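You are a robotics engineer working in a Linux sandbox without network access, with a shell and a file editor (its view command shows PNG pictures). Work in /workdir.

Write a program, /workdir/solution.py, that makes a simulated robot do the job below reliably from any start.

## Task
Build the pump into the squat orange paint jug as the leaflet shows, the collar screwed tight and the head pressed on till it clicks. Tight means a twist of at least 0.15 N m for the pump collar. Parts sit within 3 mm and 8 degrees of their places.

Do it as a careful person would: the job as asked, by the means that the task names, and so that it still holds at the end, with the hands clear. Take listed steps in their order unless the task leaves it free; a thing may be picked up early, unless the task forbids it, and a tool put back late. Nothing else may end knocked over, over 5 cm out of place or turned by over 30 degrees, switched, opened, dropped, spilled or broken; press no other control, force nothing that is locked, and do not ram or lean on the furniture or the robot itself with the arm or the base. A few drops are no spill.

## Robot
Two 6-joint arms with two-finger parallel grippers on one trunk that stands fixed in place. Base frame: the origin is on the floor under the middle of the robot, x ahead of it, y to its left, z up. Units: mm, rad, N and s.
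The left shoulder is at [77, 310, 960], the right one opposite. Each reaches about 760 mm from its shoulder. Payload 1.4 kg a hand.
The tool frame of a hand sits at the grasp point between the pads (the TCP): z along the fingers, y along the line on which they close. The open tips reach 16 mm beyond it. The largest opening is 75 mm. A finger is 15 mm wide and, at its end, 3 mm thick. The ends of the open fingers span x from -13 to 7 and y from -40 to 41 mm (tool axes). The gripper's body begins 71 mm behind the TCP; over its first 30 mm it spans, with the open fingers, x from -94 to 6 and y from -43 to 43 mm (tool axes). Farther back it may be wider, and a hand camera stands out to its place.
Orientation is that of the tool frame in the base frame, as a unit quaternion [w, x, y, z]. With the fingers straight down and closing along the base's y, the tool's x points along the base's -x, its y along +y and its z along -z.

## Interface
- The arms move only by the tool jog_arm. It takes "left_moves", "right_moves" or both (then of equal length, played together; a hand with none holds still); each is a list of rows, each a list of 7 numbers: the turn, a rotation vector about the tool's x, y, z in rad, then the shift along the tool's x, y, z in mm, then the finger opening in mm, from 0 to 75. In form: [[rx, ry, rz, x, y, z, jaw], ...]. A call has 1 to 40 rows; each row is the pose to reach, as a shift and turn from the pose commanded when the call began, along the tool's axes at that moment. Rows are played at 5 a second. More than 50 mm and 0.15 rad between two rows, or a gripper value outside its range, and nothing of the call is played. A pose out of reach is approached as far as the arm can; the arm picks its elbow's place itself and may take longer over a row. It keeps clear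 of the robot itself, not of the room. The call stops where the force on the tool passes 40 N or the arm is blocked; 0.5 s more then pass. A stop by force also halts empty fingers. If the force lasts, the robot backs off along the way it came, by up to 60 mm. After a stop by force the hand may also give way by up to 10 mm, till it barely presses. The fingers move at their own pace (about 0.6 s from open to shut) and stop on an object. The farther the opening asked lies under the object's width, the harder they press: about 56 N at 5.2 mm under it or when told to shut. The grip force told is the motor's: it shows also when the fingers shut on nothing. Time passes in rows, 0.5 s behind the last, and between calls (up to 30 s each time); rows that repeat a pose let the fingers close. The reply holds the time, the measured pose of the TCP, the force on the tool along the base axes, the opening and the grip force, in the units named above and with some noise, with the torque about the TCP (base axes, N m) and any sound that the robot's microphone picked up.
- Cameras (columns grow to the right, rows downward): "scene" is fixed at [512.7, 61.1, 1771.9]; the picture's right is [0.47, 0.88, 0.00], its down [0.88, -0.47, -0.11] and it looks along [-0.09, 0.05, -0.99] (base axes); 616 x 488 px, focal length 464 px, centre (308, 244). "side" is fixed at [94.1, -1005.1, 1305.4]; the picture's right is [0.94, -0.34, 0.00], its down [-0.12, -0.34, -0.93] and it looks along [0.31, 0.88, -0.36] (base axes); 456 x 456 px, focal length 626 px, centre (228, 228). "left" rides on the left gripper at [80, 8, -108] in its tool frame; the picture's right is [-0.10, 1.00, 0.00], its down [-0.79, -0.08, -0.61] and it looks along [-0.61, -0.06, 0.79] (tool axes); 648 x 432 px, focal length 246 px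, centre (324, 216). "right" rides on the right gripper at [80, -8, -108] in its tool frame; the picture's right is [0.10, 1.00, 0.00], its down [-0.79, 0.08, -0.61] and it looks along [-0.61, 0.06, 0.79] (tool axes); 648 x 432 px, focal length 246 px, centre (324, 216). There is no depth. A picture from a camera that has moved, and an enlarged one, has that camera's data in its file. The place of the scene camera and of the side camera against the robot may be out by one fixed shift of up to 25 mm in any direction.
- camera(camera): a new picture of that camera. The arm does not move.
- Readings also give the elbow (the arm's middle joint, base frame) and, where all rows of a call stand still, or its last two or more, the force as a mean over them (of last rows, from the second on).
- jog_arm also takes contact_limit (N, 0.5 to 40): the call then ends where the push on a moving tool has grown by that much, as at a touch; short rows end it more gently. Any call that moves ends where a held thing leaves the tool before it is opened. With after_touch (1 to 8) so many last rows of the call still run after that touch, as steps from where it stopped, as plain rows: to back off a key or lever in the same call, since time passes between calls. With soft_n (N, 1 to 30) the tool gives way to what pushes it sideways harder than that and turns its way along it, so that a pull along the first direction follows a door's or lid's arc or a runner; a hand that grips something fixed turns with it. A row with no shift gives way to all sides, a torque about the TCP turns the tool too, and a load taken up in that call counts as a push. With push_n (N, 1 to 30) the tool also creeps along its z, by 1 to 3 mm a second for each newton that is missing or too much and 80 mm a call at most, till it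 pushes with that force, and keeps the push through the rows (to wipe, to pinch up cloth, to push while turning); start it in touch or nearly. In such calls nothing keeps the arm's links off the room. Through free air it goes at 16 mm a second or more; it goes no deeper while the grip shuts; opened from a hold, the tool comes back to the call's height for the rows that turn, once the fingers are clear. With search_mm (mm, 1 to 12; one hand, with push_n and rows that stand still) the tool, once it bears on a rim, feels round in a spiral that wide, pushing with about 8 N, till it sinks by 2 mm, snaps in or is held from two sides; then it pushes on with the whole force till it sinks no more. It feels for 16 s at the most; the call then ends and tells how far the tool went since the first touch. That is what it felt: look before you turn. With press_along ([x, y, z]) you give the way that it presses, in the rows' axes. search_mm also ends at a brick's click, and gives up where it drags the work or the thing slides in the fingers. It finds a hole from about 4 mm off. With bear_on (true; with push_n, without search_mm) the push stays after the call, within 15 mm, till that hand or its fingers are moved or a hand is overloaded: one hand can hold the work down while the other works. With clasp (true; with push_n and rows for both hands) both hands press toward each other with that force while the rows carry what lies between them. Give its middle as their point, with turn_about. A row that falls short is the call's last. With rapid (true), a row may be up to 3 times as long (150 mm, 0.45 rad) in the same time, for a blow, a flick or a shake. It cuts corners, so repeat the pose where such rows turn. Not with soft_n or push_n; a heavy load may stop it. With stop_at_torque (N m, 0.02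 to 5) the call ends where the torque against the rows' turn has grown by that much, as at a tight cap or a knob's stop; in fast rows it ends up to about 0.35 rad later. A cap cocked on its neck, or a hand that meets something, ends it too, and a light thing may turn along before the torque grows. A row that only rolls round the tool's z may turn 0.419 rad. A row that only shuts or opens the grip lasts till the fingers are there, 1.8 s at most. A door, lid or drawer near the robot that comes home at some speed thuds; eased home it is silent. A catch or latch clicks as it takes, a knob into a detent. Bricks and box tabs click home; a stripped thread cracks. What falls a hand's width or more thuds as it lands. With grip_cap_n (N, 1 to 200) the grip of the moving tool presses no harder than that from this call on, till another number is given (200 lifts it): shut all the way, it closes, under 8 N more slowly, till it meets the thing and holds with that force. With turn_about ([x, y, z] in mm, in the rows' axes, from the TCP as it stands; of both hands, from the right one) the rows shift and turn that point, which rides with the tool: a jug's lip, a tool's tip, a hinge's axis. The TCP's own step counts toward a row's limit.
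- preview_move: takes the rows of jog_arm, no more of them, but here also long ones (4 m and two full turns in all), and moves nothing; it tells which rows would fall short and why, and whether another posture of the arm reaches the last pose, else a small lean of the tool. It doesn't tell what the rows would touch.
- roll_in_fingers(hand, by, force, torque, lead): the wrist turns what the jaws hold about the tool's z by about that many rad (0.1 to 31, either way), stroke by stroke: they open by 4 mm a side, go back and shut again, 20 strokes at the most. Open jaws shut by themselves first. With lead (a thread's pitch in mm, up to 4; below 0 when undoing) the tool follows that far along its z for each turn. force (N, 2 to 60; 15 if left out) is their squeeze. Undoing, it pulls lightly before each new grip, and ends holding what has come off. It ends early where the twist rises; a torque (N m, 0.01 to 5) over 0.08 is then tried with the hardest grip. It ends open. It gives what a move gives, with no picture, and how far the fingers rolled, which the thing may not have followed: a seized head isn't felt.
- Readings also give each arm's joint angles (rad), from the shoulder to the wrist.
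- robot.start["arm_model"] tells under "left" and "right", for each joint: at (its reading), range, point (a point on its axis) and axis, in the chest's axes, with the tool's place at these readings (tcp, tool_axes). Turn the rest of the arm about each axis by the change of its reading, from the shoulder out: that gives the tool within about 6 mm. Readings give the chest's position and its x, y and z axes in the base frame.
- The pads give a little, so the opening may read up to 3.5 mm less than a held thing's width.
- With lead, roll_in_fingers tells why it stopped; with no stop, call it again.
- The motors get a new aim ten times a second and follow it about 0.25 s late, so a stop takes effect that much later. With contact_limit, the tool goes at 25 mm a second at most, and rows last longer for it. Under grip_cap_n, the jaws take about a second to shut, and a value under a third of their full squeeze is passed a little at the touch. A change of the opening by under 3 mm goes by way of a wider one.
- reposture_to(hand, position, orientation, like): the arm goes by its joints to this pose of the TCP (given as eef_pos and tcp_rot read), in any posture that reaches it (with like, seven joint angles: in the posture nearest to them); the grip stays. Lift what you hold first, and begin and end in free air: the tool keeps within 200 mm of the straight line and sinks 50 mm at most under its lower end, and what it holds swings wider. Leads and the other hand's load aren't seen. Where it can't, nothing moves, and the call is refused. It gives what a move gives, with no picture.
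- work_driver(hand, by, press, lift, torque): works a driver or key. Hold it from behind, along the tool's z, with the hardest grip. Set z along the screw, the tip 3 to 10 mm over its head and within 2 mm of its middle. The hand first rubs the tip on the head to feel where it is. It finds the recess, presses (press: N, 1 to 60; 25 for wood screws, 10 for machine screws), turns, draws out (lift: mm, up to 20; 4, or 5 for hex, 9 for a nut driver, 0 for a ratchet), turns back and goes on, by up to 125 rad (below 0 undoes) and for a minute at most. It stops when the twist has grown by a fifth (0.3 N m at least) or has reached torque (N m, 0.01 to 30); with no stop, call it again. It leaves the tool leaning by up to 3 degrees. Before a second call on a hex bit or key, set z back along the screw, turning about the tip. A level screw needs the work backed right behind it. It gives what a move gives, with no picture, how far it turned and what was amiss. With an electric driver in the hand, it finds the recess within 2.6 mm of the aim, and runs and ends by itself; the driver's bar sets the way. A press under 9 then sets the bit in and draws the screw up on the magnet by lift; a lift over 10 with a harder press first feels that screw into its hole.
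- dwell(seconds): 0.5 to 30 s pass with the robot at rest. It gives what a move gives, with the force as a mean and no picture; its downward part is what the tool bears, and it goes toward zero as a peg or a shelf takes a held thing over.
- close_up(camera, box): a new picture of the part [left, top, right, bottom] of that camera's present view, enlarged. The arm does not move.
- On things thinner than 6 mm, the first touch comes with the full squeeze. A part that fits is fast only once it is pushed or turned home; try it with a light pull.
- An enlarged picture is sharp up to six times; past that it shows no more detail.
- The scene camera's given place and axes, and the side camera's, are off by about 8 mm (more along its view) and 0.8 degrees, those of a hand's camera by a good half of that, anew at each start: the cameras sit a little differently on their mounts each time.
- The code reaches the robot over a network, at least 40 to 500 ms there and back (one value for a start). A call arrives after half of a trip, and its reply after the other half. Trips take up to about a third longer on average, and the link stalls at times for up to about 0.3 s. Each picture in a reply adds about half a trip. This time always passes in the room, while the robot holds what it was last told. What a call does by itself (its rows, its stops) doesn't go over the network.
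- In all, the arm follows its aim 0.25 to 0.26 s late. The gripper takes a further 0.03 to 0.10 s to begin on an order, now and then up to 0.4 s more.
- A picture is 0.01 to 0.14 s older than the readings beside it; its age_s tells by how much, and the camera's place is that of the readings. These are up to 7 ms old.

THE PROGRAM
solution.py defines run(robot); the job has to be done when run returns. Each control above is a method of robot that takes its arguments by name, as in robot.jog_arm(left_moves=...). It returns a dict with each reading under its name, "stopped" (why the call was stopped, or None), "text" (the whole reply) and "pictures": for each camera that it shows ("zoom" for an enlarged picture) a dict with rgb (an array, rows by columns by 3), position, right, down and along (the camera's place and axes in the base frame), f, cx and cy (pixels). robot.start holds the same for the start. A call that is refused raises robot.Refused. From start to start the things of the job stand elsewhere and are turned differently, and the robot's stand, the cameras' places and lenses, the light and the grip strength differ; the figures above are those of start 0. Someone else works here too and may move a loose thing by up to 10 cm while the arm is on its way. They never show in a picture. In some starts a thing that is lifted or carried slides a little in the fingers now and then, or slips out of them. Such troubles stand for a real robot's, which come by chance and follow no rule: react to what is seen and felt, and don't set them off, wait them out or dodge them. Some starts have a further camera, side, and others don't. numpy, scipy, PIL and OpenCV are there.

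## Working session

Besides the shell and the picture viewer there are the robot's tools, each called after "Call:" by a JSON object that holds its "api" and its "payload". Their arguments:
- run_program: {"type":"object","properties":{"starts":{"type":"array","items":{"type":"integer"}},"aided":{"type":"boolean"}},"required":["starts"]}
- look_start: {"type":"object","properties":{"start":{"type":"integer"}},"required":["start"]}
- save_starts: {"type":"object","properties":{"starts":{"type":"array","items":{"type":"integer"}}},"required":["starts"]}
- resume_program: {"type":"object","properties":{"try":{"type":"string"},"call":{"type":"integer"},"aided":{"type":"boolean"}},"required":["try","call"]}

Start 0 reads:
t: 0.0
left_eef_pos: [266.2, 456.0, 1000.1]
left_tcp_rot: [-0.001, 0.0, 1.0, 0.005]
left_contact_force: [-0.2, -0.2, -0.3]
left_torque: [0.0, 0.0, 0.04]
left_gripper_width: 75.1
left_grip_force: 0.1
left_joint angles: [-0.552, 0.084, 0.0, 1.66, 1.395, 1.581, -0.552]
left_elbow: [94.8, 324.4, 1228.7]
right_eef_pos: [306.0, -134.8, 1002.5]
right_tcp_rot: [0.004, -0.002, 1.0, -0.001]
right_contact_force: [-0.3, 0.4, -0.4]
right_torque: [-0.03, -0.03, -0.01]
right_gripper_width: 74.9
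right_grip_force: 0.0
right_joint angles: [0.522, 0.237, 0.0, 1.466, 1.433, 1.576, 0.517]
right_elbow: [129.6, -261.4, 1219.0]
chest position: [0.2, 0.1, 960.0]
chest axes: [[1.0, -0.0004, 0.0], [0.0004, 1.0, 0.0], [0.0, 0.0, 1.0]]
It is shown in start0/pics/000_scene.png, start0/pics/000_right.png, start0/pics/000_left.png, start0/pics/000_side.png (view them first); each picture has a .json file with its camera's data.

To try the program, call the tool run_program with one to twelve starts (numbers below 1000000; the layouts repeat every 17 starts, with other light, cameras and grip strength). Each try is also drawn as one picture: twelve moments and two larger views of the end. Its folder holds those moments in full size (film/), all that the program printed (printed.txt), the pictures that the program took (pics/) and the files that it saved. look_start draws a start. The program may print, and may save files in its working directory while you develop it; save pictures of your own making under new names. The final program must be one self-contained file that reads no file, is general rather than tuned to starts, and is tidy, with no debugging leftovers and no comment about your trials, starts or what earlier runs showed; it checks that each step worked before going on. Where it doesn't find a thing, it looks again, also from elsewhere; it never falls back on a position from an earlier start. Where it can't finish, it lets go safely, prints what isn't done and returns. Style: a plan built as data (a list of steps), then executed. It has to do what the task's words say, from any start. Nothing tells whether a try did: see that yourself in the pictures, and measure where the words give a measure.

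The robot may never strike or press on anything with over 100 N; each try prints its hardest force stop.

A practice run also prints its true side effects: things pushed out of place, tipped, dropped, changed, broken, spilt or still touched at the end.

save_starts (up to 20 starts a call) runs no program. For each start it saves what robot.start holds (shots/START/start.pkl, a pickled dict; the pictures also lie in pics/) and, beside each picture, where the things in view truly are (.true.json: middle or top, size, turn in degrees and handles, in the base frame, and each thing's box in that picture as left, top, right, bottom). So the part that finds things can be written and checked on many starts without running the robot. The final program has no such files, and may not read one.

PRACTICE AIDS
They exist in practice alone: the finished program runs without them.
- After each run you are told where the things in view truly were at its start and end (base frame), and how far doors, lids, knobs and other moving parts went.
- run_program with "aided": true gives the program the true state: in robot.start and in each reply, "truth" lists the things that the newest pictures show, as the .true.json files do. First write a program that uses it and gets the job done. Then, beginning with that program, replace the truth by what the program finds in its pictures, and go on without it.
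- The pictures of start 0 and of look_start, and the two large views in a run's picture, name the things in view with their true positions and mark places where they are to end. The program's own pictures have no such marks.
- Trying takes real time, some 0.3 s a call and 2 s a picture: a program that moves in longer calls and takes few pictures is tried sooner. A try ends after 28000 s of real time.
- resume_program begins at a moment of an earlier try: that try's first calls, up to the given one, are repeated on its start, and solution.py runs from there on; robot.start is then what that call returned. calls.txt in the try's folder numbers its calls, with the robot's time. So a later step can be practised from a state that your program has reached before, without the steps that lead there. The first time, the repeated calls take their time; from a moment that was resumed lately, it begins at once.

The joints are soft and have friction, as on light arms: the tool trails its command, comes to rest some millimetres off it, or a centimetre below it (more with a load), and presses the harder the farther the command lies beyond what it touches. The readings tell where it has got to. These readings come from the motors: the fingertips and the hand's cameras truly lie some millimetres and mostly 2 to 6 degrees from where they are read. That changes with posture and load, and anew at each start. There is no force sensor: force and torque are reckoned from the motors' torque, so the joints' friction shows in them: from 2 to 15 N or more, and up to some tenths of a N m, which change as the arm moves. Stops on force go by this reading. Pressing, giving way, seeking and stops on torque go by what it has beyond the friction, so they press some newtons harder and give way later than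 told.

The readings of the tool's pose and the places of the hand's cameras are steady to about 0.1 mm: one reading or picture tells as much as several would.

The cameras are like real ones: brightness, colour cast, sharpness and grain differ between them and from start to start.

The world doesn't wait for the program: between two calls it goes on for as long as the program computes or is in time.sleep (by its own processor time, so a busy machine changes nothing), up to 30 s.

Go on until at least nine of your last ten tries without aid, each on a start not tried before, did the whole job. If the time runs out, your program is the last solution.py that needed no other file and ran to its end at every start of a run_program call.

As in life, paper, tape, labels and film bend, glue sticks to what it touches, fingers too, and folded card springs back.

```bash
cd /workdir; ls -laR . | head -50; cat start0/pics/*.json; nproc; free -g; python3 -c "import numpy, scipy, cv2, PIL; print(numpy.__version__, scipy.__version__, cv2.__version__, PIL.__version__)"; python3 --version
```

```text
.:
total 16
drwxr-xr-x  4 agent agent 4096 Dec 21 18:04 .
drwxr-xr-x 22 root  root  4096 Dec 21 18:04 ..
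drwxr-xr-x  2 agent agent 4096 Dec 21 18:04 pics
drwxr-xr-x  3 agent agent 4096 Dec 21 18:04 start0

./pics:
total 8
drwxr-xr-x 2 agent agent 4096 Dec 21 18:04 .
drwxr-xr-x 4 agent agent 4096 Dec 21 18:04 ..

./start0:
total 12
drwxr-xr-x 3 agent agent 4096 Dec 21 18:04 .
drwxr-xr-x 4 agent agent 4096 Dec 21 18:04 ..
drwxr-xr-x 2 agent agent 4096 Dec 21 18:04 pics

./start0/pics:
total 1368
drwxr-xr-x 2 agent agent   4096 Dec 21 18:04 .
drwxr-xr-x 3 agent agent   4096 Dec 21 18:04 ..
-rw-r--r-- 1 agent agent    195 Jan  1  1970 000_left.json
-rw-r--r-- 1 agent agent 330028 Jan  1  1970 000_left.png
-rw-r--r-- 1 agent agent    197 Jan  1  1970 000_right.json
-rw-r--r-- 1 agent agent 335472 Jan  1  1970 000_right.png
-rw-r--r-- 1 agent agent    194 Jan  1  1970 000_scene.json
-rw-r--r-- 1 agent agent 420000 Jan  1  1970 000_scene.png
-rw-r--r-- 1 agent agent    196 Jan  1  1970 000_side.json
-rw-r--r-- 1 agent agent 282992 Jan  1  1970 000_side.png
{"position": [187.1, 463.3, 1108.1], "right": [0.0967, 0.9952, 0.0119], "down": [0.788, -0.0839, 0.6099], "along": [0.608, -0.0496, -0.7923], "f": 245.6, "cx": 324.0, "cy": 216.0, "age_s": 0.027}{"position": [226.2, -141.9, 1109.6], "right": [-0.1028, 0.9947, -0.0018], "down": [0.7826, 0.0819, 0.6171], "along": [0.614, 0.0621, -0.7869], "f": 245.6, "cx": 324.0, "cy": 216.0, "age_s": 0.034}{"position": [512.7, 61.1, 1771.9], "right": [0.4704, 0.8825, 0.0], "down": [0.8774, -0.4677, -0.1068], "along": [-0.0943, 0.0503, -0.9943], "f": 464.2, "cx": 308.0, "cy": 244.0, "age_s": 0.061}{"position": [94.1, -1005.1, 1305.4], "right": [0.9415, -0.3369, 0.0], "down": [-0.1202, -0.336, -0.9342], "along": [0.3147, 0.8796, -0.3568], "f": 626.4, "cx": 228.0, "cy": 228.0, "age_s": 0.077}2
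               total        used        free      shared  buff/cache   available
Mem:               3           0           3           0           0           3
Swap:              0           0           0
2.3.5 1.16.1 4.12.0 12.3.0
Python 3.13.15
```

View /workdir/start0/pics/000_scene.png

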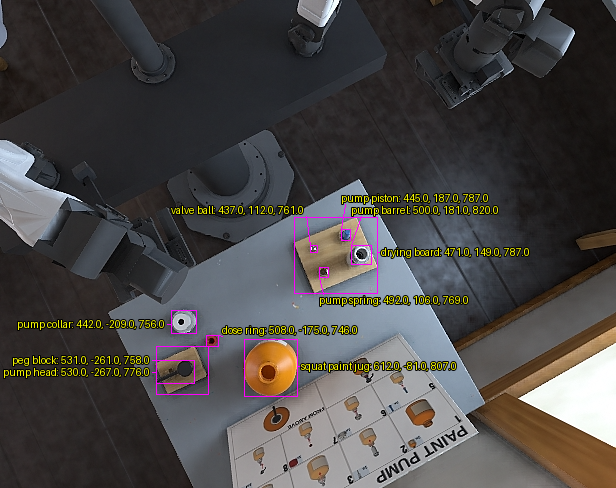

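View /workdir/start0/pics/000_right.png

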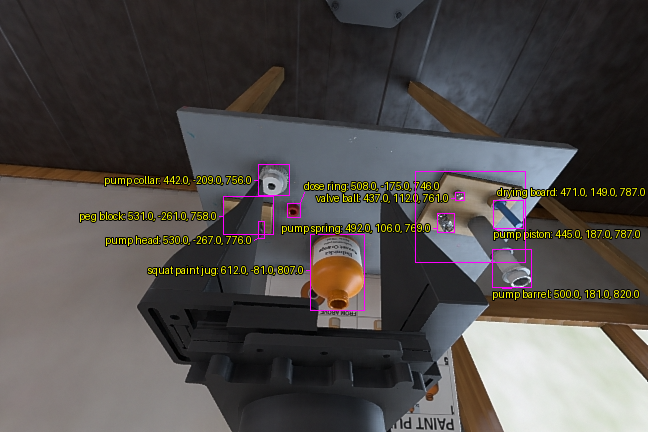

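View /workdir/start0/pics/000_left.png

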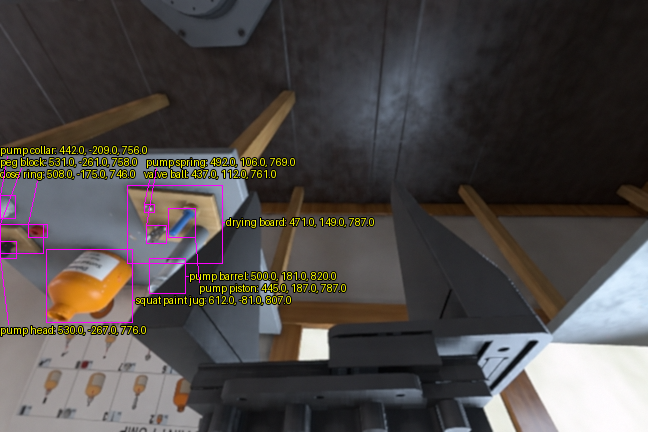

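View /workdir/start0/pics/000_side.png

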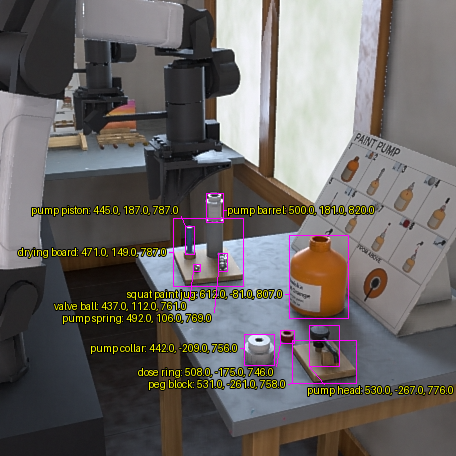

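Call:
{"api": "save_starts", "payload": {"starts": [0,1,2,3,4,5,6,7,8,9,10,11,12,13,14,15,16]}}

```text
shots/0: start.pkl, pics/000_scene.true.json, pics/000_right.true.json, pics/000_left.true.json, pics/000_side.true.json
shots/1: start.pkl, pics/000_scene.true.json, pics/000_right.true.json, pics/000_left.true.json, pics/000_side.true.json
shots/2: start.pkl, pics/000_scene.true.json, pics/000_right.true.json, pics/000_left.true.json, pics/000_side.true.json
shots/3: start.pkl, pics/000_scene.true.json, pics/000_right.true.json, pics/000_left.true.json, pics/000_side.true.json
shots/4: start.pkl, pics/000_scene.true.json, pics/000_right.true.json, pics/000_left.true.json, pics/000_side.true.json
shots/5: start.pkl, pics/000_scene.true.json, pics/000_right.true.json, pics/000_left.true.json, pics/000_side.true.json
shots/6: start.pkl, pics/000_scene.true.json, pics/000_right.true.json, pics/000_left.true.json, pics/000_side.true.json
shots/7: start.pkl, pics/000_scene.true.json, pics/000_right.true.json, pics/000_left.true.json, pics/000_side.true.json
shots/8: start.pkl, pics/000_scene.true.json, pics/000_right.true.json, pics/000_left.true.json, pics/000_side.true.json
shots/9: start.pkl, pics/000_scene.true.json, pics/000_right.true.json, pics/000_left.true.json, pics/000_side.true.json
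shots/10: start.pkl, pics/000_scene.true.json, pics/000_right.true.json, pics/000_left.true.json, pics/000_side.true.json
shots/11: start.pkl, pics/000_scene.true.json, pics/000_right.true.json, pics/000_left.true.json, pics/000_side.true.json
shots/12: start.pkl, pics/000_scene.true.json, pics/000_right.true.json, pics/000_left.true.json, pics/000_side.true.json
shots/13: start.pkl, pics/000_scene.true.json, pics/000_right.true.json, pics/000_left.true.json, pics/000_side.true.json
shots/14: start.pkl, pics/000_scene.true.json, pics/000_right.true.json, pics/000_left.true.json, pics/000_side.true.json
shots/15: start.pkl, pics/000_scene.true.json, pics/000_right.true.json, pics/000_left.true.json, pics/000_side.true.json
shots/16: start.pkl, pics/000_scene.true.json, pics/000_right.true.json, pics/000_left.true.json, pics/000_side.true.json
```

```bash
cd /workdir; cat > solution.py <<'EOF'
import numpy as np
from PIL import Image
def run(robot):
    print({k:(v if k not in('pictures',) else list(v)) for k,v in robot.start.items()})
    print([a for a in dir(robot) if not a.startswith('_')])
    def z(cam, box, name):
        r = robot.close_up(camera=cam, box=box)
        p = r['pictures']['zoom']
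        print(name, p['rgb'].shape, {k:v for k,v in p.items() if k!='rgb'}, r['text'])
        Image.fromarray(p['rgb']).save(name+'.png')
    z('scene',[220,330,480,488],'leaf')
    z('scene',[340,330,480,488],'leaf1')
    z('scene',[220,360,360,488],'leaf2')
    z('scene',[285,210,385,300],'board')
    z('scene',[145,300,235,400],'pegs')
    z('scene',[235,330,305,400],'jug')
    z('side',[320,120,456,300],'sleaf')
    z('side',[165,185,255,295],'sboard')
    z('side',[235,310,365,390],'spegs')
    z('side',[270,225,370,325],'sjug')
EOF
```

```text
(no output)
```

Call:
{"api": "run_program", "payload": {"starts": [0], "aided": true}}

```text
start 0: the program ran to its end; ended at 8 s after 10 calls; force stops 0; side effects: none; picture: runs/002_start0/film.png
truly, at the start (base frame, mm): squat paint jug middle [612.0, -81.0, 807.0], turned -88.0 degrees; pump barrel middle [500.0, 181.0, 820.0], turned -96.0 degrees; valve ball middle [437.0, 112.0, 761.0], turned 174.0 degrees; pump spring middle [492.0, 106.0, 769.0], turned 174.0 degrees; pump piston middle [445.0, 187.0, 787.0], turned 174.0 degrees; dose ring middle [508.0, -175.0, 746.0], turned -169.0 degrees; pump collar middle [442.0, -209.0, 756.0], turned -73.0 degrees; pump head middle [530.0, -267.0, 776.0], turned -4.0 degrees; peg block middle [531.0, -261.0, 758.0], turned -94.0 degrees; drying board middle [471.0, 149.0, 787.0], turned -96.0 degrees
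truly, at the end (base frame, mm): squat paint jug middle [612.0, -81.0, 807.0], turned -88.0 degrees; pump barrel middle [500.0, 181.0, 820.0], turned -96.0 degrees; valve ball middle [437.0, 112.0, 761.0], turned 174.0 degrees; pump spring middle [492.0, 106.0, 769.0], turned 174.0 degrees; pump piston middle [445.0, 187.0, 787.0], turned 174.0 degrees; dose ring middle [508.0, -175.0, 746.0], turned -169.0 degrees; pump collar middle [442.0, -209.0, 756.0], turned -73.0 degrees; pump head middle [530.0, -267.0, 776.0], turned -4.0 degrees; peg block middle [531.0, -261.0, 758.0], turned -94.0 degrees; drying board middle [471.0, 149.0, 787.0], turned -96.0 degrees
, 'cx': -7.0, 'cy': -265.6, 'age_s': 0.114} 3.09 times; it has an f, cx and cy of its own
leaf2 (488, 616, 3) {'position': array([ 512.7,   61.1, 1771.9]), 'right': array([0.4704, 0.8825, 0.    ]), 'down': array([ 0.8774, -0.4677, -0.1068]), 'along': array([-0.0943,  0.0503, -0.9943]), 'f': 1769.8, 'cx': 376.6, 'cy': -442.2, 'age_s': 0.101} 3.81 times; it has an f, cx and cy of its own
board (488, 616, 3) {'position': array([ 512.7,   61.1, 1771.9]), 'right': array([0.4704, 0.8825, 0.    ]), 'down': array([ 0.8774, -0.4677, -0.1068]), 'along': array([-0.0943,  0.0503, -0.9943]), 'f': 2517.0, 'cx': 161.6, 'cy': 184.4, 'age_s': 0.098} 5.42 times; it has an f, cx and cy of its own
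pegs (488, 616, 3) {'position': array([ 512.7,   61.1, 1771.9]), 'right': array([0.4704, 0.8825, 0.    ]), 'down': array([ 0.8774, -0.4677, -0.1068]), 'along': array([-0.0943,  0.0503, -0.9943]), 'f': 2265.3, 'cx': 883.8, 'cy': -273.3, 'age_s': 0.101} 4.88 times; it has an f, cx and cy of its own
jug (488, 616, 3) {'position': array([ 512.7,   61.1, 1771.9]), 'right': array([0.4704, 0.8825, 0.    ]), 'down': array([ 0.8774, -0.4677, -0.1068]), 'along': array([-0.0943,  0.0503, -0.9943]), 'f': 3236.2, 'cx': 572.9, 'cy': -599.5, 'age_s': 0.122} 6.97 times; it has an f, cx and cy of its own
sleaf (456, 456, 3) {'position': array([   94.1, -1005.1,  1305.4]), 'right': array([ 0.9415, -0.3369,  0.    ]), 'down': array([-0.1202, -0.336 , -0.9342]), 'along': array([ 0.3147,  0.8796, -0.3568]), 'f': 1586.9, 'cx': -121.6, 'cy': 273.6, 'age_s': 0.121} 2.53 times; it has an f, cx and cy of its own
sboard (456, 456, 3) {'position': array([   94.1, -1005.1,  1305.4]), 'right': array([ 0.9415, -0.3369,  0.    ]), 'down': array([-0.1202, -0.336 , -0.9342]), 'along': array([ 0.3147,  0.8796, -0.3568]), 'f': 2596.8, 'cx': 302.6, 'cy': 178.3, 'age_s': 0.061} 4.15 times; it has an f, cx and cy of its own
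spegs (456, 456, 3) {'position': array([   94.1, -1005.1,  1305.4]), 'right': array([ 0.9415, -0.3369,  0.    ]), 'down': array([-0.1202, -0.336 , -0.9342]), 'along': array([ 0.3147,  0.8796, -0.3568]), 'f': 2197.3, 'cx': -24.6, 'cy': -199.9, 'age_s': 0.088} 3.51 times; it has an f, cx and cy of its own
sjug (456, 456, 3) {'position': array([   94.1, -1005.1,  1305.4]), 'right': array([ 0.9415, -0.3369,  0.    ]), 'down': array([-0.1202, -0.336 , -0.9342]), 'along': array([ 0.3147,  0.8796, -0.3568]), 'f': 2856.5, 'cx': -191.5, 'cy': 13.7, 'age_s': 0.108} 4.56 times; it has an f, cx and cy of its own
```

```bash
cd /workdir; ls -R runs | head -60; head -c 6000 runs/002_start0/printed.txt; cat shots/0/pics/000_scene.true.json
```

```text
runs:
002_start0

runs/002_start0:
board.png
calls.txt
film
film.png
jug.png
leaf.png
leaf1.png
leaf2.png
pegs.png
pics
printed.txt
sboard.png
sjug.png
sleaf.png
solution.py
spegs.png

runs/002_start0/film:
00_0s.png
01_0s.png
02_0s.png
03_6s.png
04_6s.png
05_6s.png
06_6s.png
07_6s.png
08_6s.png
09_8s.png
10_8s.png
11_8s.png

runs/002_start0/pics:
000_left.json
000_left.png
000_right.json
000_right.png
000_scene.json
000_scene.png
000_side.json
000_side.png
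001_zoom.json
001_zoom.png
002_zoom.json
002_zoom.png
003_zoom.json
003_zoom.png
004_zoom.json
004_zoom.png
005_zoom.json
005_zoom.png
006_zoom.json
006_zoom.png
007_zoom.json
007_zoom.png
009_zoom.json
009_zoom.png
{'stopped': None, 'text': 't: 0.0\nleft_eef_pos: [266.2, 456.0, 1000.1]\nleft_tcp_rot: [-0.001, 0.0, 1.0, 0.005]\nleft_contact_force: [-0.2, -0.2, -0.3]\nleft_torque: [0.0, 0.0, 0.04]\nleft_gripper_width: 75.1\nleft_grip_force: 0.1\nleft_joint angles: [-0.552, 0.084, 0.0, 1.66, 1.395, 1.581, -0.552]\nleft_elbow: [94.8, 324.4, 1228.7]\nright_eef_pos: [306.0, -134.8, 1002.5]\nright_tcp_rot: [0.004, -0.002, 1.0, -0.001]\nright_contact_force: [-0.3, 0.4, -0.4]\nright_torque: [-0.03, -0.03, -0.01]\nright_gripper_width: 74.9\nright_grip_force: 0.0\nright_joint angles: [0.522, 0.237, 0.0, 1.466, 1.433, 1.576, 0.517]\nright_elbow: [129.6, -261.4, 1219.0]\nchest position: [0.2, 0.1, 960.0]\nchest axes: [[1.0, -0.0004, 0.0], [0.0004, 1.0, 0.0], [0.0, 0.0, 1.0]]', 't': 0.0, 'left_eef_pos': [266.2, 456.0, 1000.1], 'left_tcp_rot': [-0.001, 0.0, 1.0, 0.005], 'left_contact_force': [-0.2, -0.2, -0.3], 'left_torque': [0.0, 0.0, 0.04], 'left_gripper_width': 75.1, 'left_grip_force': 0.1, 'left_joint angles': [-0.552, 0.084, 0.0, 1.66, 1.395, 1.581, -0.552], 'left_elbow': [94.8, 324.4, 1228.7], 'right_eef_pos': [306.0, -134.8, 1002.5], 'right_tcp_rot': [0.004, -0.002, 1.0, -0.001], 'right_contact_force': [-0.3, 0.4, -0.4], 'right_torque': [-0.03, -0.03, -0.01], 'right_gripper_width': 74.9, 'right_grip_force': 0.0, 'right_joint angles': [0.522, 0.237, 0.0, 1.466, 1.433, 1.576, 0.517], 'right_elbow': [129.6, -261.4, 1219.0], 'chest position': [0.2, 0.1, 960.0], 'chest axes': [[1.0, -0.0004, 0.0], [0.0004, 1.0, 0.0], [0.0, 0.0, 1.0]], 'truth': [{'name': 'squat paint jug', 'centre':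 [612.0, -81.0, 807.0], 'size': [104.0, 104.0, 134.0], 'yaw': -88.0, 'tilt': 0, 'foot_top_z': [740.0, 874.0]}, {'name': 'pump barrel', 'centre': [500.0, 181.0, 820.0], 'size': [37.0, 35.0, 137.0], 'yaw': -96.0, 'tilt': 0, 'foot_top_z': [752.0, 889.0]}, {'name': 'valve ball', 'centre': [437.0, 112.0, 761.0], 'size': [14.0, 14.0, 14.0], 'yaw': 174.0, 'tilt': 0, 'foot_top_z': [754.0, 768.0]}, {'name': 'pump spring', 'centre': [492.0, 106.0, 769.0], 'size': [19.0, 18.0, 34.0], 'yaw': 174.0, 'tilt': 0, 'foot_top_z': [752.0, 786.0]}, {'name': 'pump piston', 'centre': [445.0, 187.0, 787.0], 'size': [20.0, 20.0, 70.0], 'yaw': 174.0, 'tilt': 0, 'foot_top_z': [752.0, 822.0]}, {'name': 'dose ring', 'centre': [508.0, -175.0, 746.0], 'size': [23.0, 22.0, 13.0], 'yaw': -169.0, 'tilt': 0, 'foot_top_z': [740.0, 753.0]}, {'name': 'pump collar', 'centre': [442.0, -209.0, 756.0], 'size': [48.0, 48.0, 32.0], 'yaw': -73.0, 'tilt': 0, 'foot_top_z': [740.0, 772.0]}, {'name': 'pump head', 'centre': [530.0, -267.0, 776.0], 'size': [33.0, 86.0, 28.0], 'yaw': -4.0, 'tilt': 1, 'foot_top_z': [762.0, 791.0]}, {'name': 'peg block', 'centre': [531.0, -261.0, 758.0], 'size': [90.0, 70.0, 36.0], 'yaw': -94.0, 'tilt': 0, 'foot_top_z': [740.0, 776.0]}, {'name': 'drying board', 'centre': [471.0, 149.0, 787.0], 'size': [150.0, 120.0, 95.0], 'yaw': -96.0, 'tilt': 0, 'foot_top_z': [740.0, 835.0]}], 'pictures': ['scene', 'right', 'left', 'side'], 'arm_model': {'left': {'at': [-0.55187, 0.08325, 0.0, 1.65928, 1.39452, 1.58109, -0.55187], 'range': [[-2.58309, 3.01942], [-1.53589, 2.05949], [0.0, 0.0], [0.03491, 3.05433], [-1.53589, 1.53589], [0.03491, 3.10669], [-2.05949, 2.05949]], 'point': [[60.0, 300.0, -40.9], [77.0, 310.5, 0.0], [77.0, 310.5, 0.0], [95.7, 322.0, 263.1], [310.0, 453.9, 280.3], [343.9, 474.8,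 206.5], [310.2, 454.5, 171.0]], 'axis': [[0.0, 0.0, -1.0], [-0.5243, 0.8515, 0.0], [0.0, 0.0, 0.0], [-0.5243, 0.8515, 0.0], [-0.5243, 0.8515, 0.0], [0.8515, 0.5243, 0.0045], [0.0016, -0.0111, 0.9999]], 'slides': [False, False, False, False, False, False, False], 'tcp': [266.0, 456.0, 40.1], 'tool_axes': [[-1.0, 0.0, 0.0016], [0.0, 0.9999, 0.0111], [-0.0016, 0.0111, -0.9999]]}, 'right': {'at': [0.52116, 0.23824, 0.0, 1.46695, 1.43222, 1.57568, 0.51662], 'range': [[-2.58309, 3.01942], [-1.53589, 2.05949], [0.0, 0.0], [0.03491, 3.05433], [-1.53589, 1.53589], [0.03491, 3.10669], [-2.05949, 2.05949]], 'point': [[60.0, -300.0, -40.9], [77.3, -290.0, 0.0], [77.3, -290.0, 0.0], [131.4, -259.0, 256.5], [348.9, -134.1, 283.2], [383.4, -114.3, 209.4], [349.4, -134.1, 173.9]], 'axis': [[0.0, 0.0, 1.0], [-0.4978, 0.8673, 0.0], [0.0, 0.0, 0.0], [-0.4978, 0.8673, 0.0], [-0.4978, 0.8673, 0.0], [-0.8673, -0.4978, -0.0043], [0.0061, -0.0021, -1.0]], 'slides': [False, False, False, False, False, False, False], 'tcp': [306.2, -134.6, 42.6], 'tool_axes': [[-1.0, -0.0045, -0.0061], [-0.0045, 1.0, -0.0022], [0.0061, -0.0021, -1.0]]}}}
['Refused', 'start']
leaf (488, 616, 3) {'position': array([ 512.7,   61.1, 1771.9]), 'right': array([0.4704, 0.8825, 0.    ]), 'down': array([ 0.8774, -0.4677, -0.1068]), 'along': array([-0.0943,  0.0503, -0.9943]), 'f': 1099.8, 'cx': 208.5, 'cy': -90.1, 'age_s': 0.121} 2.37 times; it has an f, cx and cy of its own
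leaf1 (488, 616, 3) {'position': array([ 512.7,   61.1, 1771.9]), 'right': array([0.4704, 0.8825, 0.    ]), 'down': array([ 0.8774, -0.4677, -0.1068]), 'along': array([-0.0943,  0.0503, -0.9943]), 'f': 1433.8, 'cx': -7.0, 'cy': -265.6, 'age_s': 0.114} 3.09 times; it has an f, cx and cy of its own
leaf2 (488, 616, 3) {'position': array([ 512.7,   61.1, 1771.9]), 'right': array([0.4704, 0.8825, 0.    ]), 'down': array([ 0.8774, -0.4677, -0.1068]), 'along': array([-0.0943,  0.0503, -0.9943]), 'f': 1769.8, 'cx': 376.6, 'cy': -442.2, 'age_s': 0.101} 3.81 times; it has an f, cx and cy of its own
board (488, 616, 3) {'position': array([ 512.7,   61.1, 1771.9]), 'right': array([0.4704, 0.8825, 0.    ]), 'down': array([ 0.8774, -0.4677, -0.1068]), 'along': array([-0.0943,  0.0503, -0.9943]), 'f': 2517.0, 'cx': 161.6, 'cy': 184.4, 'age_s': 0.098} 5.42 times; it has an f, cx and cy of its own
pegs (488, 616, 3) {'position': array([ 512.7,   61.1, 1771.9]), 'right': array([0.4704, 0.8825, 0.    ]), 'down': array([ 0.8774, -0.4677, -0.1068]), 'along': array([-0.0943,  0.0503, -0.9943]), 'f': 2265.3, 'cx': 883.8, 'cy': -273.3, 'age_s': 0.101} 4.88 times; it has {"time_s": 0.0, "things": [{"name": "squat paint jug", "centre": [612.0, -81.0, 807.0], "size": [104.0, 104.0, 134.0], "yaw": -88.0, "tilt": 0, "foot_top_z": [740.0, 874.0], "box": [244, 339, 297, 396]}, {"name": "pump barrel", "centre": [500.0, 181.0, 820.0], "size": [37.0, 35.0, 137.0], "yaw": -96.0, "tilt": 0, "foot_top_z": [752.0, 889.0], "box": [351, 245, 371, 264]}, {"name": "valve ball", "centre": [437.0, 112.0, 761.0], "size": [14.0, 14.0, 14.0], "yaw": 174.0, "tilt": 0, "foot_top_z": [754.0, 768.0], "box": [310, 245, 317, 252]}, {"name": "pump spring", "centre": [492.0, 106.0, 769.0], "size": [19.0, 18.0, 34.0], "yaw":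 174.0, "tilt": 0, "foot_top_z": [752.0, 786.0], "box": [319, 267, 328, 277]}, {"name": "pump piston", "centre": [445.0, 187.0, 787.0], "size": [20.0, 20.0, 70.0], "yaw": 174.0, "tilt": 0, "foot_top_z": [752.0, 822.0], "box": [341, 229, 350, 240]}, {"name": "dose ring", "centre": [508.0, -175.0, 746.0], "size": [23.0, 22.0, 13.0], "yaw": -169.0, "tilt": 0, "foot_top_z": [740.0, 753.0], "box": [206, 335, 218, 346]}, {"name": "pump collar", "centre": [442.0, -209.0, 756.0], "size": [48.0, 48.0, 32.0], "yaw": -73.0, "tilt": 0, "foot_top_z": [740.0, 772.0], "box": [171, 310, 196, 333]}, {"name": "pump head", "centre": [530.0, -267.0, 776.0], "size": [33.0, 86.0, 28.0], "yaw": -4.0, "tilt": 1, "foot_top_z": [762.0, 791.0], "box": [156, 360, 194, 383]}, {"name": "peg block", "centre": [531.0, -261.0, 758.0], "size": [90.0, 70.0, 36.0], "yaw": -94.0, "tilt": 0, "foot_top_z": [740.0, 776.0], "box": [156, 346, 208, 394]}, {"name": "drying board", "centre": [471.0, 149.0, 787.0], "size": [150.0, 120.0, 95.0], "yaw": -96.0, "tilt": 0, "foot_top_z": [740.0, 835.0], "box": [294, 217, 377, 293]}]}
```

View /workdir/runs/002_start0/leaf.png

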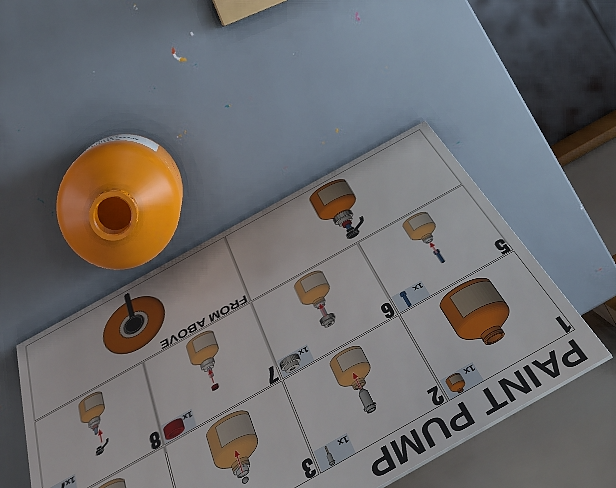

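View /workdir/runs/002_start0/sleaf.png

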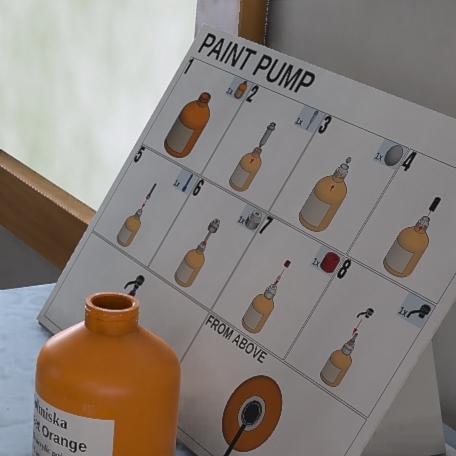

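View /workdir/runs/002_start0/board.png

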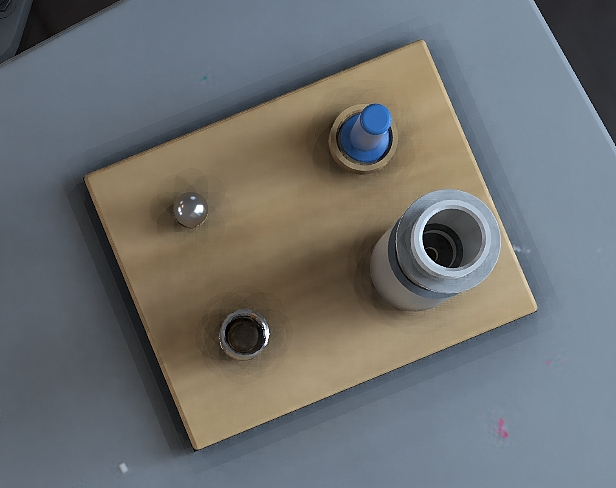

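View /workdir/runs/002_start0/sboard.png

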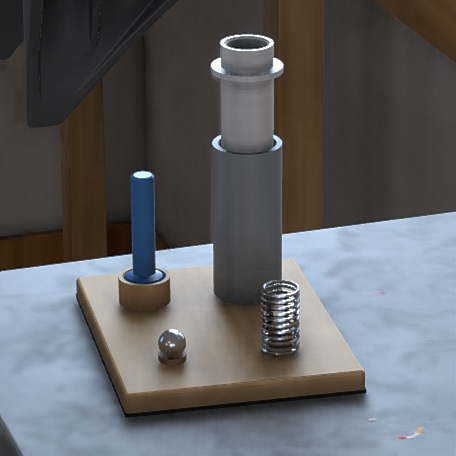

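View /workdir/runs/002_start0/spegs.png

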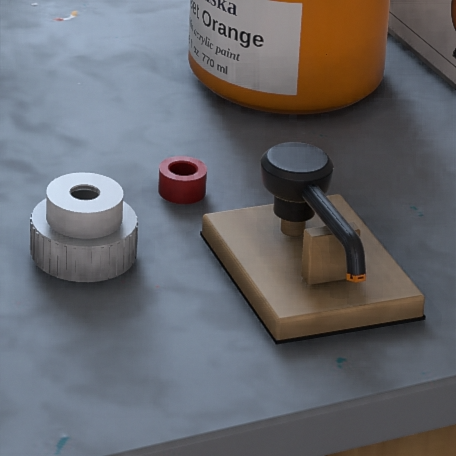

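View /workdir/runs/002_start0/pegs.png

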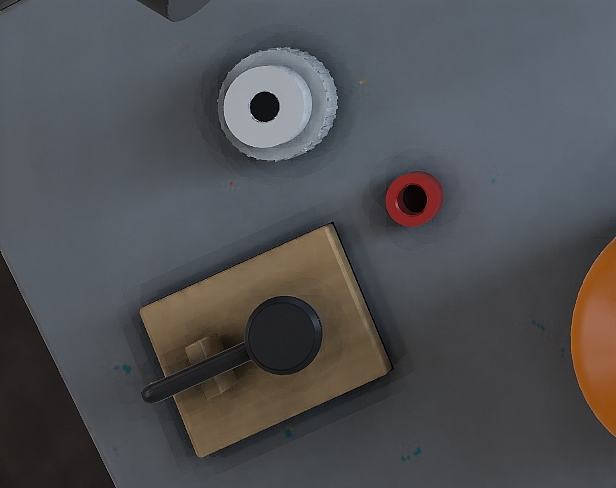

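View /workdir/runs/002_start0/sjug.png

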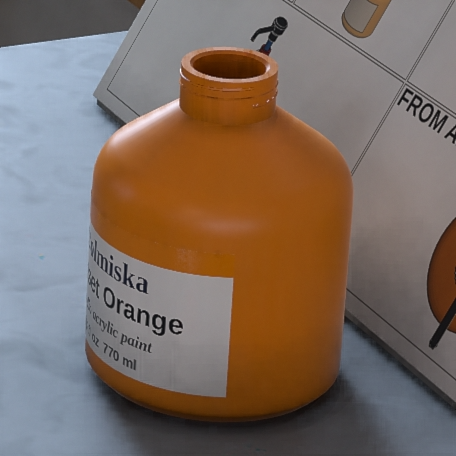

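```bash
cd /workdir; cat > mont.py <<'EOF'
import sys
from PIL import Image, ImageDraw
def mont(files, out, cols=3, w=None, labels=None):
    ims=[Image.open(f).convert('RGB') if isinstance(f,str) else Image.fromarray(f) for f in files]
    if w: ims=[i.resize((w,int(i.height*w/i.width)),Image.LANCZOS) for i in ims]
    W=max(i.width for i in ims);H=max(i.height for i in ims)
    rows=(len(ims)+cols-1)//cols
    M=Image.new('RGB',(W*cols,H*rows))
    for k,i in enumerate(ims):
        d=ImageDraw.Draw(i); 
        lab=labels[k] if labels else (files[k][-32:] if isinstance(files[k],str) else str(k))
        d.text((3,3),lab,fill=(255,255,0))
        M.paste(i,((k%cols)*W,(k//cols)*H))
    M.save(out)
if __name__=='__main__':
    mont(sys.argv[4:],sys.argv[1],int(sys.argv[2]),int(sys.argv[3]) or None)
EOF
mkdir -p v; python3 mont.py v/a.png 3 0 shots/{0,1,2,3,4,5,6,7,8}/pics/000_scene.png;  python3 mont.py v/b.png 3 0 shots/{9,10,11,12,13,14,15,16}/pics/000_scene.png
python3 - <<'EOF'
import pickle,json,numpy as np
for s in range(17):
    d=pickle.load(open(f'shots/{s}/start.pkl','rb'))
    T={}
    import glob
    for f in glob.glob(f'shots/{s}/pics/*.true.json'):
        for t in json.load(open(f))['things']: T[t['name']]=t
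    print('==',s,list(d['pictures']), d['pictures']['scene']['position'], d['pictures']['scene']['f'], d['pictures']['scene']['rgb'].shape, d['pictures']['right']['f'],d['pictures']['right']['rgb'].shape, d['chest position'], d['left_eef_pos'], d['right_eef_pos'])
    print('   '+'; '.join(f"{n.split()[-1]} {[int(x) for x in t['centre']]} {int(t['yaw'])}" for n,t in sorted(T.items())))
    print('   '+'; '.join(f"{n.split()[-1]} {[int(x) for x in t['size']]}" for n,t in sorted(T.items())))
EOF
```

```text
== 0 ['scene', 'right', 'left', 'side'] [ 512.7   61.1 1771.9] 464.2 (488, 616, 3) 245.6 (432, 648, 3) [0.2, 0.1, 960.0] [266.2, 456.0, 1000.1] [306.0, -134.8, 1002.5]
   ring [508, -175, 746] -169; board [471, 149, 787] -96; block [531, -261, 758] -94; barrel [500, 181, 820] -96; collar [442, -209, 756] -73; head [530, -267, 776] -4; piston [445, 187, 787] 174; spring [492, 106, 769] 174; jug [612, -81, 807] -88; ball [437, 112, 761] 174
   ring [23, 22, 13]; board [150, 120, 95]; block [90, 70, 36]; barrel [37, 35, 137]; collar [48, 48, 32]; head [33, 86, 28]; piston [20, 20, 70]; spring [19, 18, 34]; jug [104, 104, 134]; ball [14, 14, 14]
== 1 ['scene', 'right', 'left', 'side'] [ 530.1    7.7 1853.8] 534.6 (488, 616, 3) 245.6 (432, 648, 3) [-0.1, 0.1, 960.3] [263.7, 457.7, 1000.2] [260.3, -466.7, 1001.1]
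   ring [491, -247, 746] -158; barrel [486, 133, 820] -99; collar [521, -177, 756] -89; head [612, -182, 776] 9; piston [432, 142, 787] 171; spring [474, 59, 769] 171; jug [604, -36, 807] -94; ball [420, 68, 761] 171
   ring [23, 22, 13]; barrel [37, 35, 137]; collar [48, 48, 32]; head [33, 86, 28]; piston [20, 20, 70]; spring [19, 18, 34]; jug [104, 104, 134]; ball [14, 14, 14]
== 2 ['scene', 'right', 'left', 'side'] [ 508.2   54.1 2053.7] 670.4 (488, 616, 3) 245.6 (432, 648, 3) [0.0, 0.1, 960.1] [305.0, 132.1, 1003.0] [301.0, -142.0, 1002.4]
   ring [445, -314, 746] 158; board [471, 156, 787] -71; block [505, -234, 758] -96; barrel [483, 197, 820] -71; collar [460, -72, 756] -90; head [505, -241, 776] -6; piston [431, 179, 787] -161; spring [508, 126, 769] -161; jug [601, -59, 807] -59; ball [456, 108, 761] -161
   ring [23, 22, 13]; board [150, 120, 95]; block [90, 70, 36]; barrel [37, 35, 137]; collar [48, 48, 32]; head [33, 86, 28]; piston [20, 20, 70]; spring [19, 18, 34]; jug [104, 104, 134]; ball [14, 14, 14]
== 3 ['scene', 'right', 'left', 'side'] [ 229.2 -393.  1715.5] 670.4 (488, 616, 3) 245.6 (432, 648, 3) [0.1, -0.2, 960.3] [306.3, 130.2, 1003.3] [268.2, -451.6, 1020.8]
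   ring [479, -302, 746] -172; board [441, 170, 787] -105; barrel [474, 198, 820] -105; collar [488, -181, 756] -82; head [609, -184, 776] 18; piston [421, 212, 787] 165; spring [455, 125, 769] 165; jug [601, -25, 807] -86; ball [401, 139, 761] 165
   ring [23, 22, 13]; board [150, 120, 95]; barrel [37, 35, 137]; collar [48, 48, 32]; head [33, 86, 28]; piston [20, 20, 70]; spring [19, 18, 34]; jug [104, 104, 134]; ball [14, 14, 14]
== 4 ['scene', 'right', 'left', 'side'] [ 892.3  102.6 1991.6] 670.4 (488, 616, 3) 245.6 (432, 648, 3) [0.0, 0.1, 960.0] [306.8, 129.7, 1003.5] [255.4, -97.8, 1002.4]
   ring [301, -88, 746] 142; board [540, 128, 787] -127; block [408, -131, 758] -118; barrel [581, 141, 820] -127; collar [372, -30, 756] -159; head [405, -137, 776] -28; piston [538, 174, 787] 143; spring [536, 81, 769] 143; jug [595, -62, 807] -150; ball [492, 114, 761] 143
   ring [23, 22, 13]; board [150, 120, 95]; block [90, 70, 36]; barrel [37, 35, 137]; collar [48, 48, 32]; head [33, 86, 28]; piston [20, 20, 70]; spring [19, 18, 34]; jug [104, 104, 134]; ball [14, 14, 14]
== 5 ['scene', 'right', 'left', 'side'] [ 550.7   25.8 1664.9] 549.2 (488, 616, 3) 245.6 (432, 648, 3) [-0.2, 0.1, 959.8] [307.1, 128.6, 1004.3] [289.4, -167.6, 1002.9]
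   ring [427, -298, 746] -175; board [480, 70, 787] -93; block [572, -235, 758] -108; barrel [507, 103, 820] -93; collar [437, -189, 756] -74; head [570, -241, 776] -18; piston [452, 107, 787] 177; spring [503, 29, 769] 177; jug [555, -93, 807] -116; ball [448, 32, 761] 177
   ring [23, 22, 13]; board [150, 120, 95]; block [90, 70, 36]; barrel [37, 35, 137]; collar [48, 48, 32]; head [33, 86, 28]; piston [20, 20, 70]; spring [19, 18, 34]; jug [104, 104, 134]; ball [14, 14, 14]
== 6 ['scene', 'right', 'left', 'side'] [ 236.7 -358.3 1702.4] 665.5 (488, 616, 3) 245.6 (432, 648, 3) [0.0, -0.0, 960.0] [292.4, 158.1, 1002.6] [270.0, -450.2, 1023.6]
   ring [394, -185, 746] -156; board [455, 139, 787] -93; barrel [482, 173, 820] -93; collar [465, -59, 756] -100; head [577, -189, 776] -2; piston [427, 176, 787] 177; spring [478, 98, 769] 177; jug [599, -41, 807] -85; ball [423, 101, 761] 177
   ring [23, 22, 13]; board [150, 120, 95]; barrel [37, 35, 137]; collar [48, 48, 32]; head [33, 86, 28]; piston [20, 20, 70]; spring [19, 18, 34]; jug [104, 104, 134]; ball [14, 14, 14]
== 7 ['scene', 'right', 'left', 'side'] [ 139.3  167.3 1800.6] 670.4 (488, 616, 3) 245.6 (432, 648, 3) [0.0, 0.2, 960.0] [260.5, 461.2, 999.7] [264.1, -465.1, 1020.5]
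   ring [455, -281, 746] -176; barrel [542, 193, 820] -74; collar [476, -218, 756] -109; head [569, -271, 776] 5; piston [489, 178, 787] -164; spring [562, 121, 769] -164; jug [556, -31, 807] -69; ball [509, 106, 761] -164
   ring [23, 22, 13]; barrel [37, 35, 137]; collar [48, 48, 32]; head [33, 86, 28]; piston [20, 20, 70]; spring [19, 18, 34]; jug [104, 104, 134]; ball [14, 14, 14]
== 8 ['scene', 'right', 'left', 'side'] [ 614.3   83.2 1656.3] 559.4 (488, 616, 3) 245.6 (432, 648, 3) [0.0, -0.0, 959.9] [301.9, 141.0, 1002.8] [301.0, -151.9, 1005.7]
   ring [389, -267, 746] 167; board [541, 104, 787] -114; block [521, -270, 758] -84; barrel [578, 125, 820] -114; collar [405, -188, 756] -80; head [521, -277, 776] 6; piston [528, 148, 787] 156; spring [547, 57, 769] 156; jug [538, -79, 807] -73; ball [497, 80, 761] 156
   ring [23, 22, 13]; board [150, 120, 95]; block [90, 70, 36]; barrel [37, 35, 137]; collar [48, 48, 32]; head [33, 86, 28]; piston [20, 20, 70]; spring [19, 18, 34]; jug [104, 104, 134]; ball [14, 14, 14]
== 9 ['scene', 'right', 'left', 'side'] [ 613.1   53.6 1775.4] 643.3 (488, 616, 3) 245.6 (432, 648, 3) [-0.1, -0.2, 960.0] [259.7, 465.5, 1001.4] [310.2, -124.5, 1002.5]
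   ring [440, -313, 746] 143; board [497, 133, 787] -111; block [582, -212, 758] -105; barrel [532, 157, 820] -111; collar [432, -140, 756] -95; head [580, -219, 776] -15; piston [481, 176, 787] 159; spring [506, 87, 769] 159; jug [555, -52, 807] -105; ball [454, 106, 761] 159
   ring [23, 22, 13]; board [150, 120, 95]; block [90, 70, 36]; barrel [37, 35, 137]; collar [48, 48, 32]; head [33, 86, 28]; piston [20, 20, 70]; spring [19, 18, 34]; jug [104, 104, 134]; ball [14, 14, 14]
== 10 ['scene', 'right', 'left', 'side'] [ 587.   153.7 1769.3] 618.4 (488, 616, 3) 245.6 (432, 648, 3) [0.2, -0.0, 960.0] [253.4, 474.3, 1001.1] [309.3, -122.8, 1002.6]
   ring [475, -275, 746] 158; block [556, -229, 758] -107; barrel [557, 209, 820] -86; collar [410, -108, 756] -101; head [555, -235, 776] -17; piston [502, 205, 787] -176; spring [562, 135, 769] -176; jug [530, -43, 807] -74; ball [507, 131, 761] -176
   ring [23, 22, 13]; block [90, 70, 36]; barrel [37, 35, 137]; collar [48, 48, 32]; head [33, 86, 28]; piston [20, 20, 70]; spring [19, 18, 34]; jug [104, 104, 134]; ball [14, 14, 14]
== 11 ['scene', 'right', 'left', 'side'] [ 259.6  170.2 1649.6] 648.7 (488, 616, 3) 245.6 (432, 648, 3) [-0.1, -0.2, 959.9] [244.6, 120.4, 1031.9] [241.7, -133.1, 1036.3]
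   ring [393, -197, 746] -145; board [506, 99, 787] -73; block [522, -206, 758] -115; barrel [520, 140, 820] -73; collar [414, -104, 756] -53; head [519, -212, 776] -25; piston [467, 124, 787] -163; spring [541, 68, 769] -163; jug [555, -72, 807] -98; ball [489, 53, 761] -163
   ring [23, 22, 13]; board [150, 120, 95]; block [90, 70, 36]; barrel [37, 35, 137]; collar [48, 48, 32]; head [33, 86, 28]; piston [20, 20, 70]; spring [19, 18, 34]; jug [104, 104, 134]; ball [14, 14, 14]
== 12 ['scene', 'right', 'left', 'side'] [ 190.5 -243.1 1720.5] 648.5 (488, 616, 3) 245.6 (432, 648, 3) [0.1, 0.1, 960.0] [302.7, 136.4, 1003.1] [260.9, -468.0, 1002.0]
   ring [487, -311, 746] -147; board [464, 150, 787] -85; barrel [486, 187, 820] -85; collar [434, -174, 756] -127; head [573, -231, 776] 14; piston [431, 182, 787] -175; spring [492, 112, 769] -175; jug [567, -79, 807] -56; ball [438, 107, 761] -175
   ring [23, 22, 13]; board [150, 120, 95]; barrel [37, 35, 137]; collar [48, 48, 32]; head [33, 86, 28]; piston [20, 20, 70]; spring [19, 18, 34]; jug [104, 104, 134]; ball [14, 14, 14]
== 13 ['scene', 'right', 'left', 'side'] [ 665.9   19.4 1667.1] 624.3 (488, 616, 3) 245.6 (432, 648, 3) [0.0, 0.0, 960.0] [281.2, 181.6, 1002.3] [304.4, -138.4, 1002.7]
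   ring [381, -277, 746] 177; board [487, 163, 787] -68; block [530, -212, 758] -124; barrel [498, 205, 820] -68; collar [452, -71, 756] -125; head [526, -218, 776] -34; piston [447, 184, 787] -158; spring [525, 135, 769] -158; jug [575, -28, 807] -98; ball [474, 115, 761] -158
   ring [23, 22, 13]; board [150, 120, 95]; block [90, 70, 36]; barrel [37, 35, 137]; collar [48, 48, 32]; head [33, 86, 28]; piston [20, 20, 70]; spring [19, 18, 34]; jug [104, 104, 134]; ball [14, 14, 14]
== 14 ['scene', 'right', 'left', 'side'] [ 235.6 -141.1 1731.5] 582.0 (488, 616, 3) 245.6 (432, 648, 3) [-0.0, 0.0, 960.0] [300.8, 144.2, 1002.9] [260.2, -462.4, 1001.8]
   ring [505, -167, 746] 159; board [491, 165, 787] -91; block [528, -269, 758] -128; barrel [516, 200, 820] -91; collar [410, -207, 756] -62; head [524, -274, 776] -38; piston [461, 200, 787] 179; spring [515, 125, 769] 179; jug [542, -64, 807] -104; ball [460, 125, 761] 179
   ring [23, 22, 13]; board [150, 120, 95]; block [90, 70, 36]; barrel [37, 35, 137]; collar [48, 48, 32]; head [33, 86, 28]; piston [20, 20, 70]; spring [19, 18, 34]; jug [104, 104, 134]; ball [14, 14, 14]
== 15 ['scene', 'right', 'left', 'side'] [ 394.6 -218.8 2088.1] 650.8 (488, 616, 3) 245.6 (432, 648, 3) [-0.0, -0.0, 960.1] [264.0, 458.2, 1000.6] [308.8, -124.0, 1002.6]
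   ring [434, -278, 746] 178; board [555, 142, 787] -84; block [510, -254, 758] -75; barrel [576, 180, 820] -84; collar [429, -157, 756] -100; head [512, -261, 776] 15; piston [522, 174, 787] -174; spring [584, 105, 769] -174; jug [549, -79, 807] -124; ball [529, 99, 761] -174
   ring [23, 22, 13]; board [150, 120, 95]; block [90, 70, 36]; barrel [37, 35, 137]; collar [48, 48, 32]; head [33, 86, 28]; piston [20, 20, 70]; spring [19, 18, 34]; jug [104, 104, 134]; ball [14, 14, 14]
== 16 ['scene', 'right', 'left', 'side'] [ 228.2 -191.  1706.5] 469.4 (488, 616, 3) 245.6 (432, 648, 3) [0.0, 0.2, 959.9] [300.4, 144.4, 1002.7] [258.4, -463.8, 1023.2]
   ring [552, -155, 746] 154; board [528, 131, 787] -102; barrel [560, 160, 820] -102; collar [406, -193, 756] -109; head [571, -256, 776] -12; piston [506, 172, 787] 168; spring [544, 87, 769] 168; jug [560, -56, 807] -100; ball [490, 99, 761] 168
   ring [23, 22, 13]; board [150, 120, 95]; barrel [37, 35, 137]; collar [48, 48, 32]; head [33, 86, 28]; piston [20, 20, 70]; spring [19, 18, 34]; jug [104, 104, 134]; ball [14, 14, 14]
```

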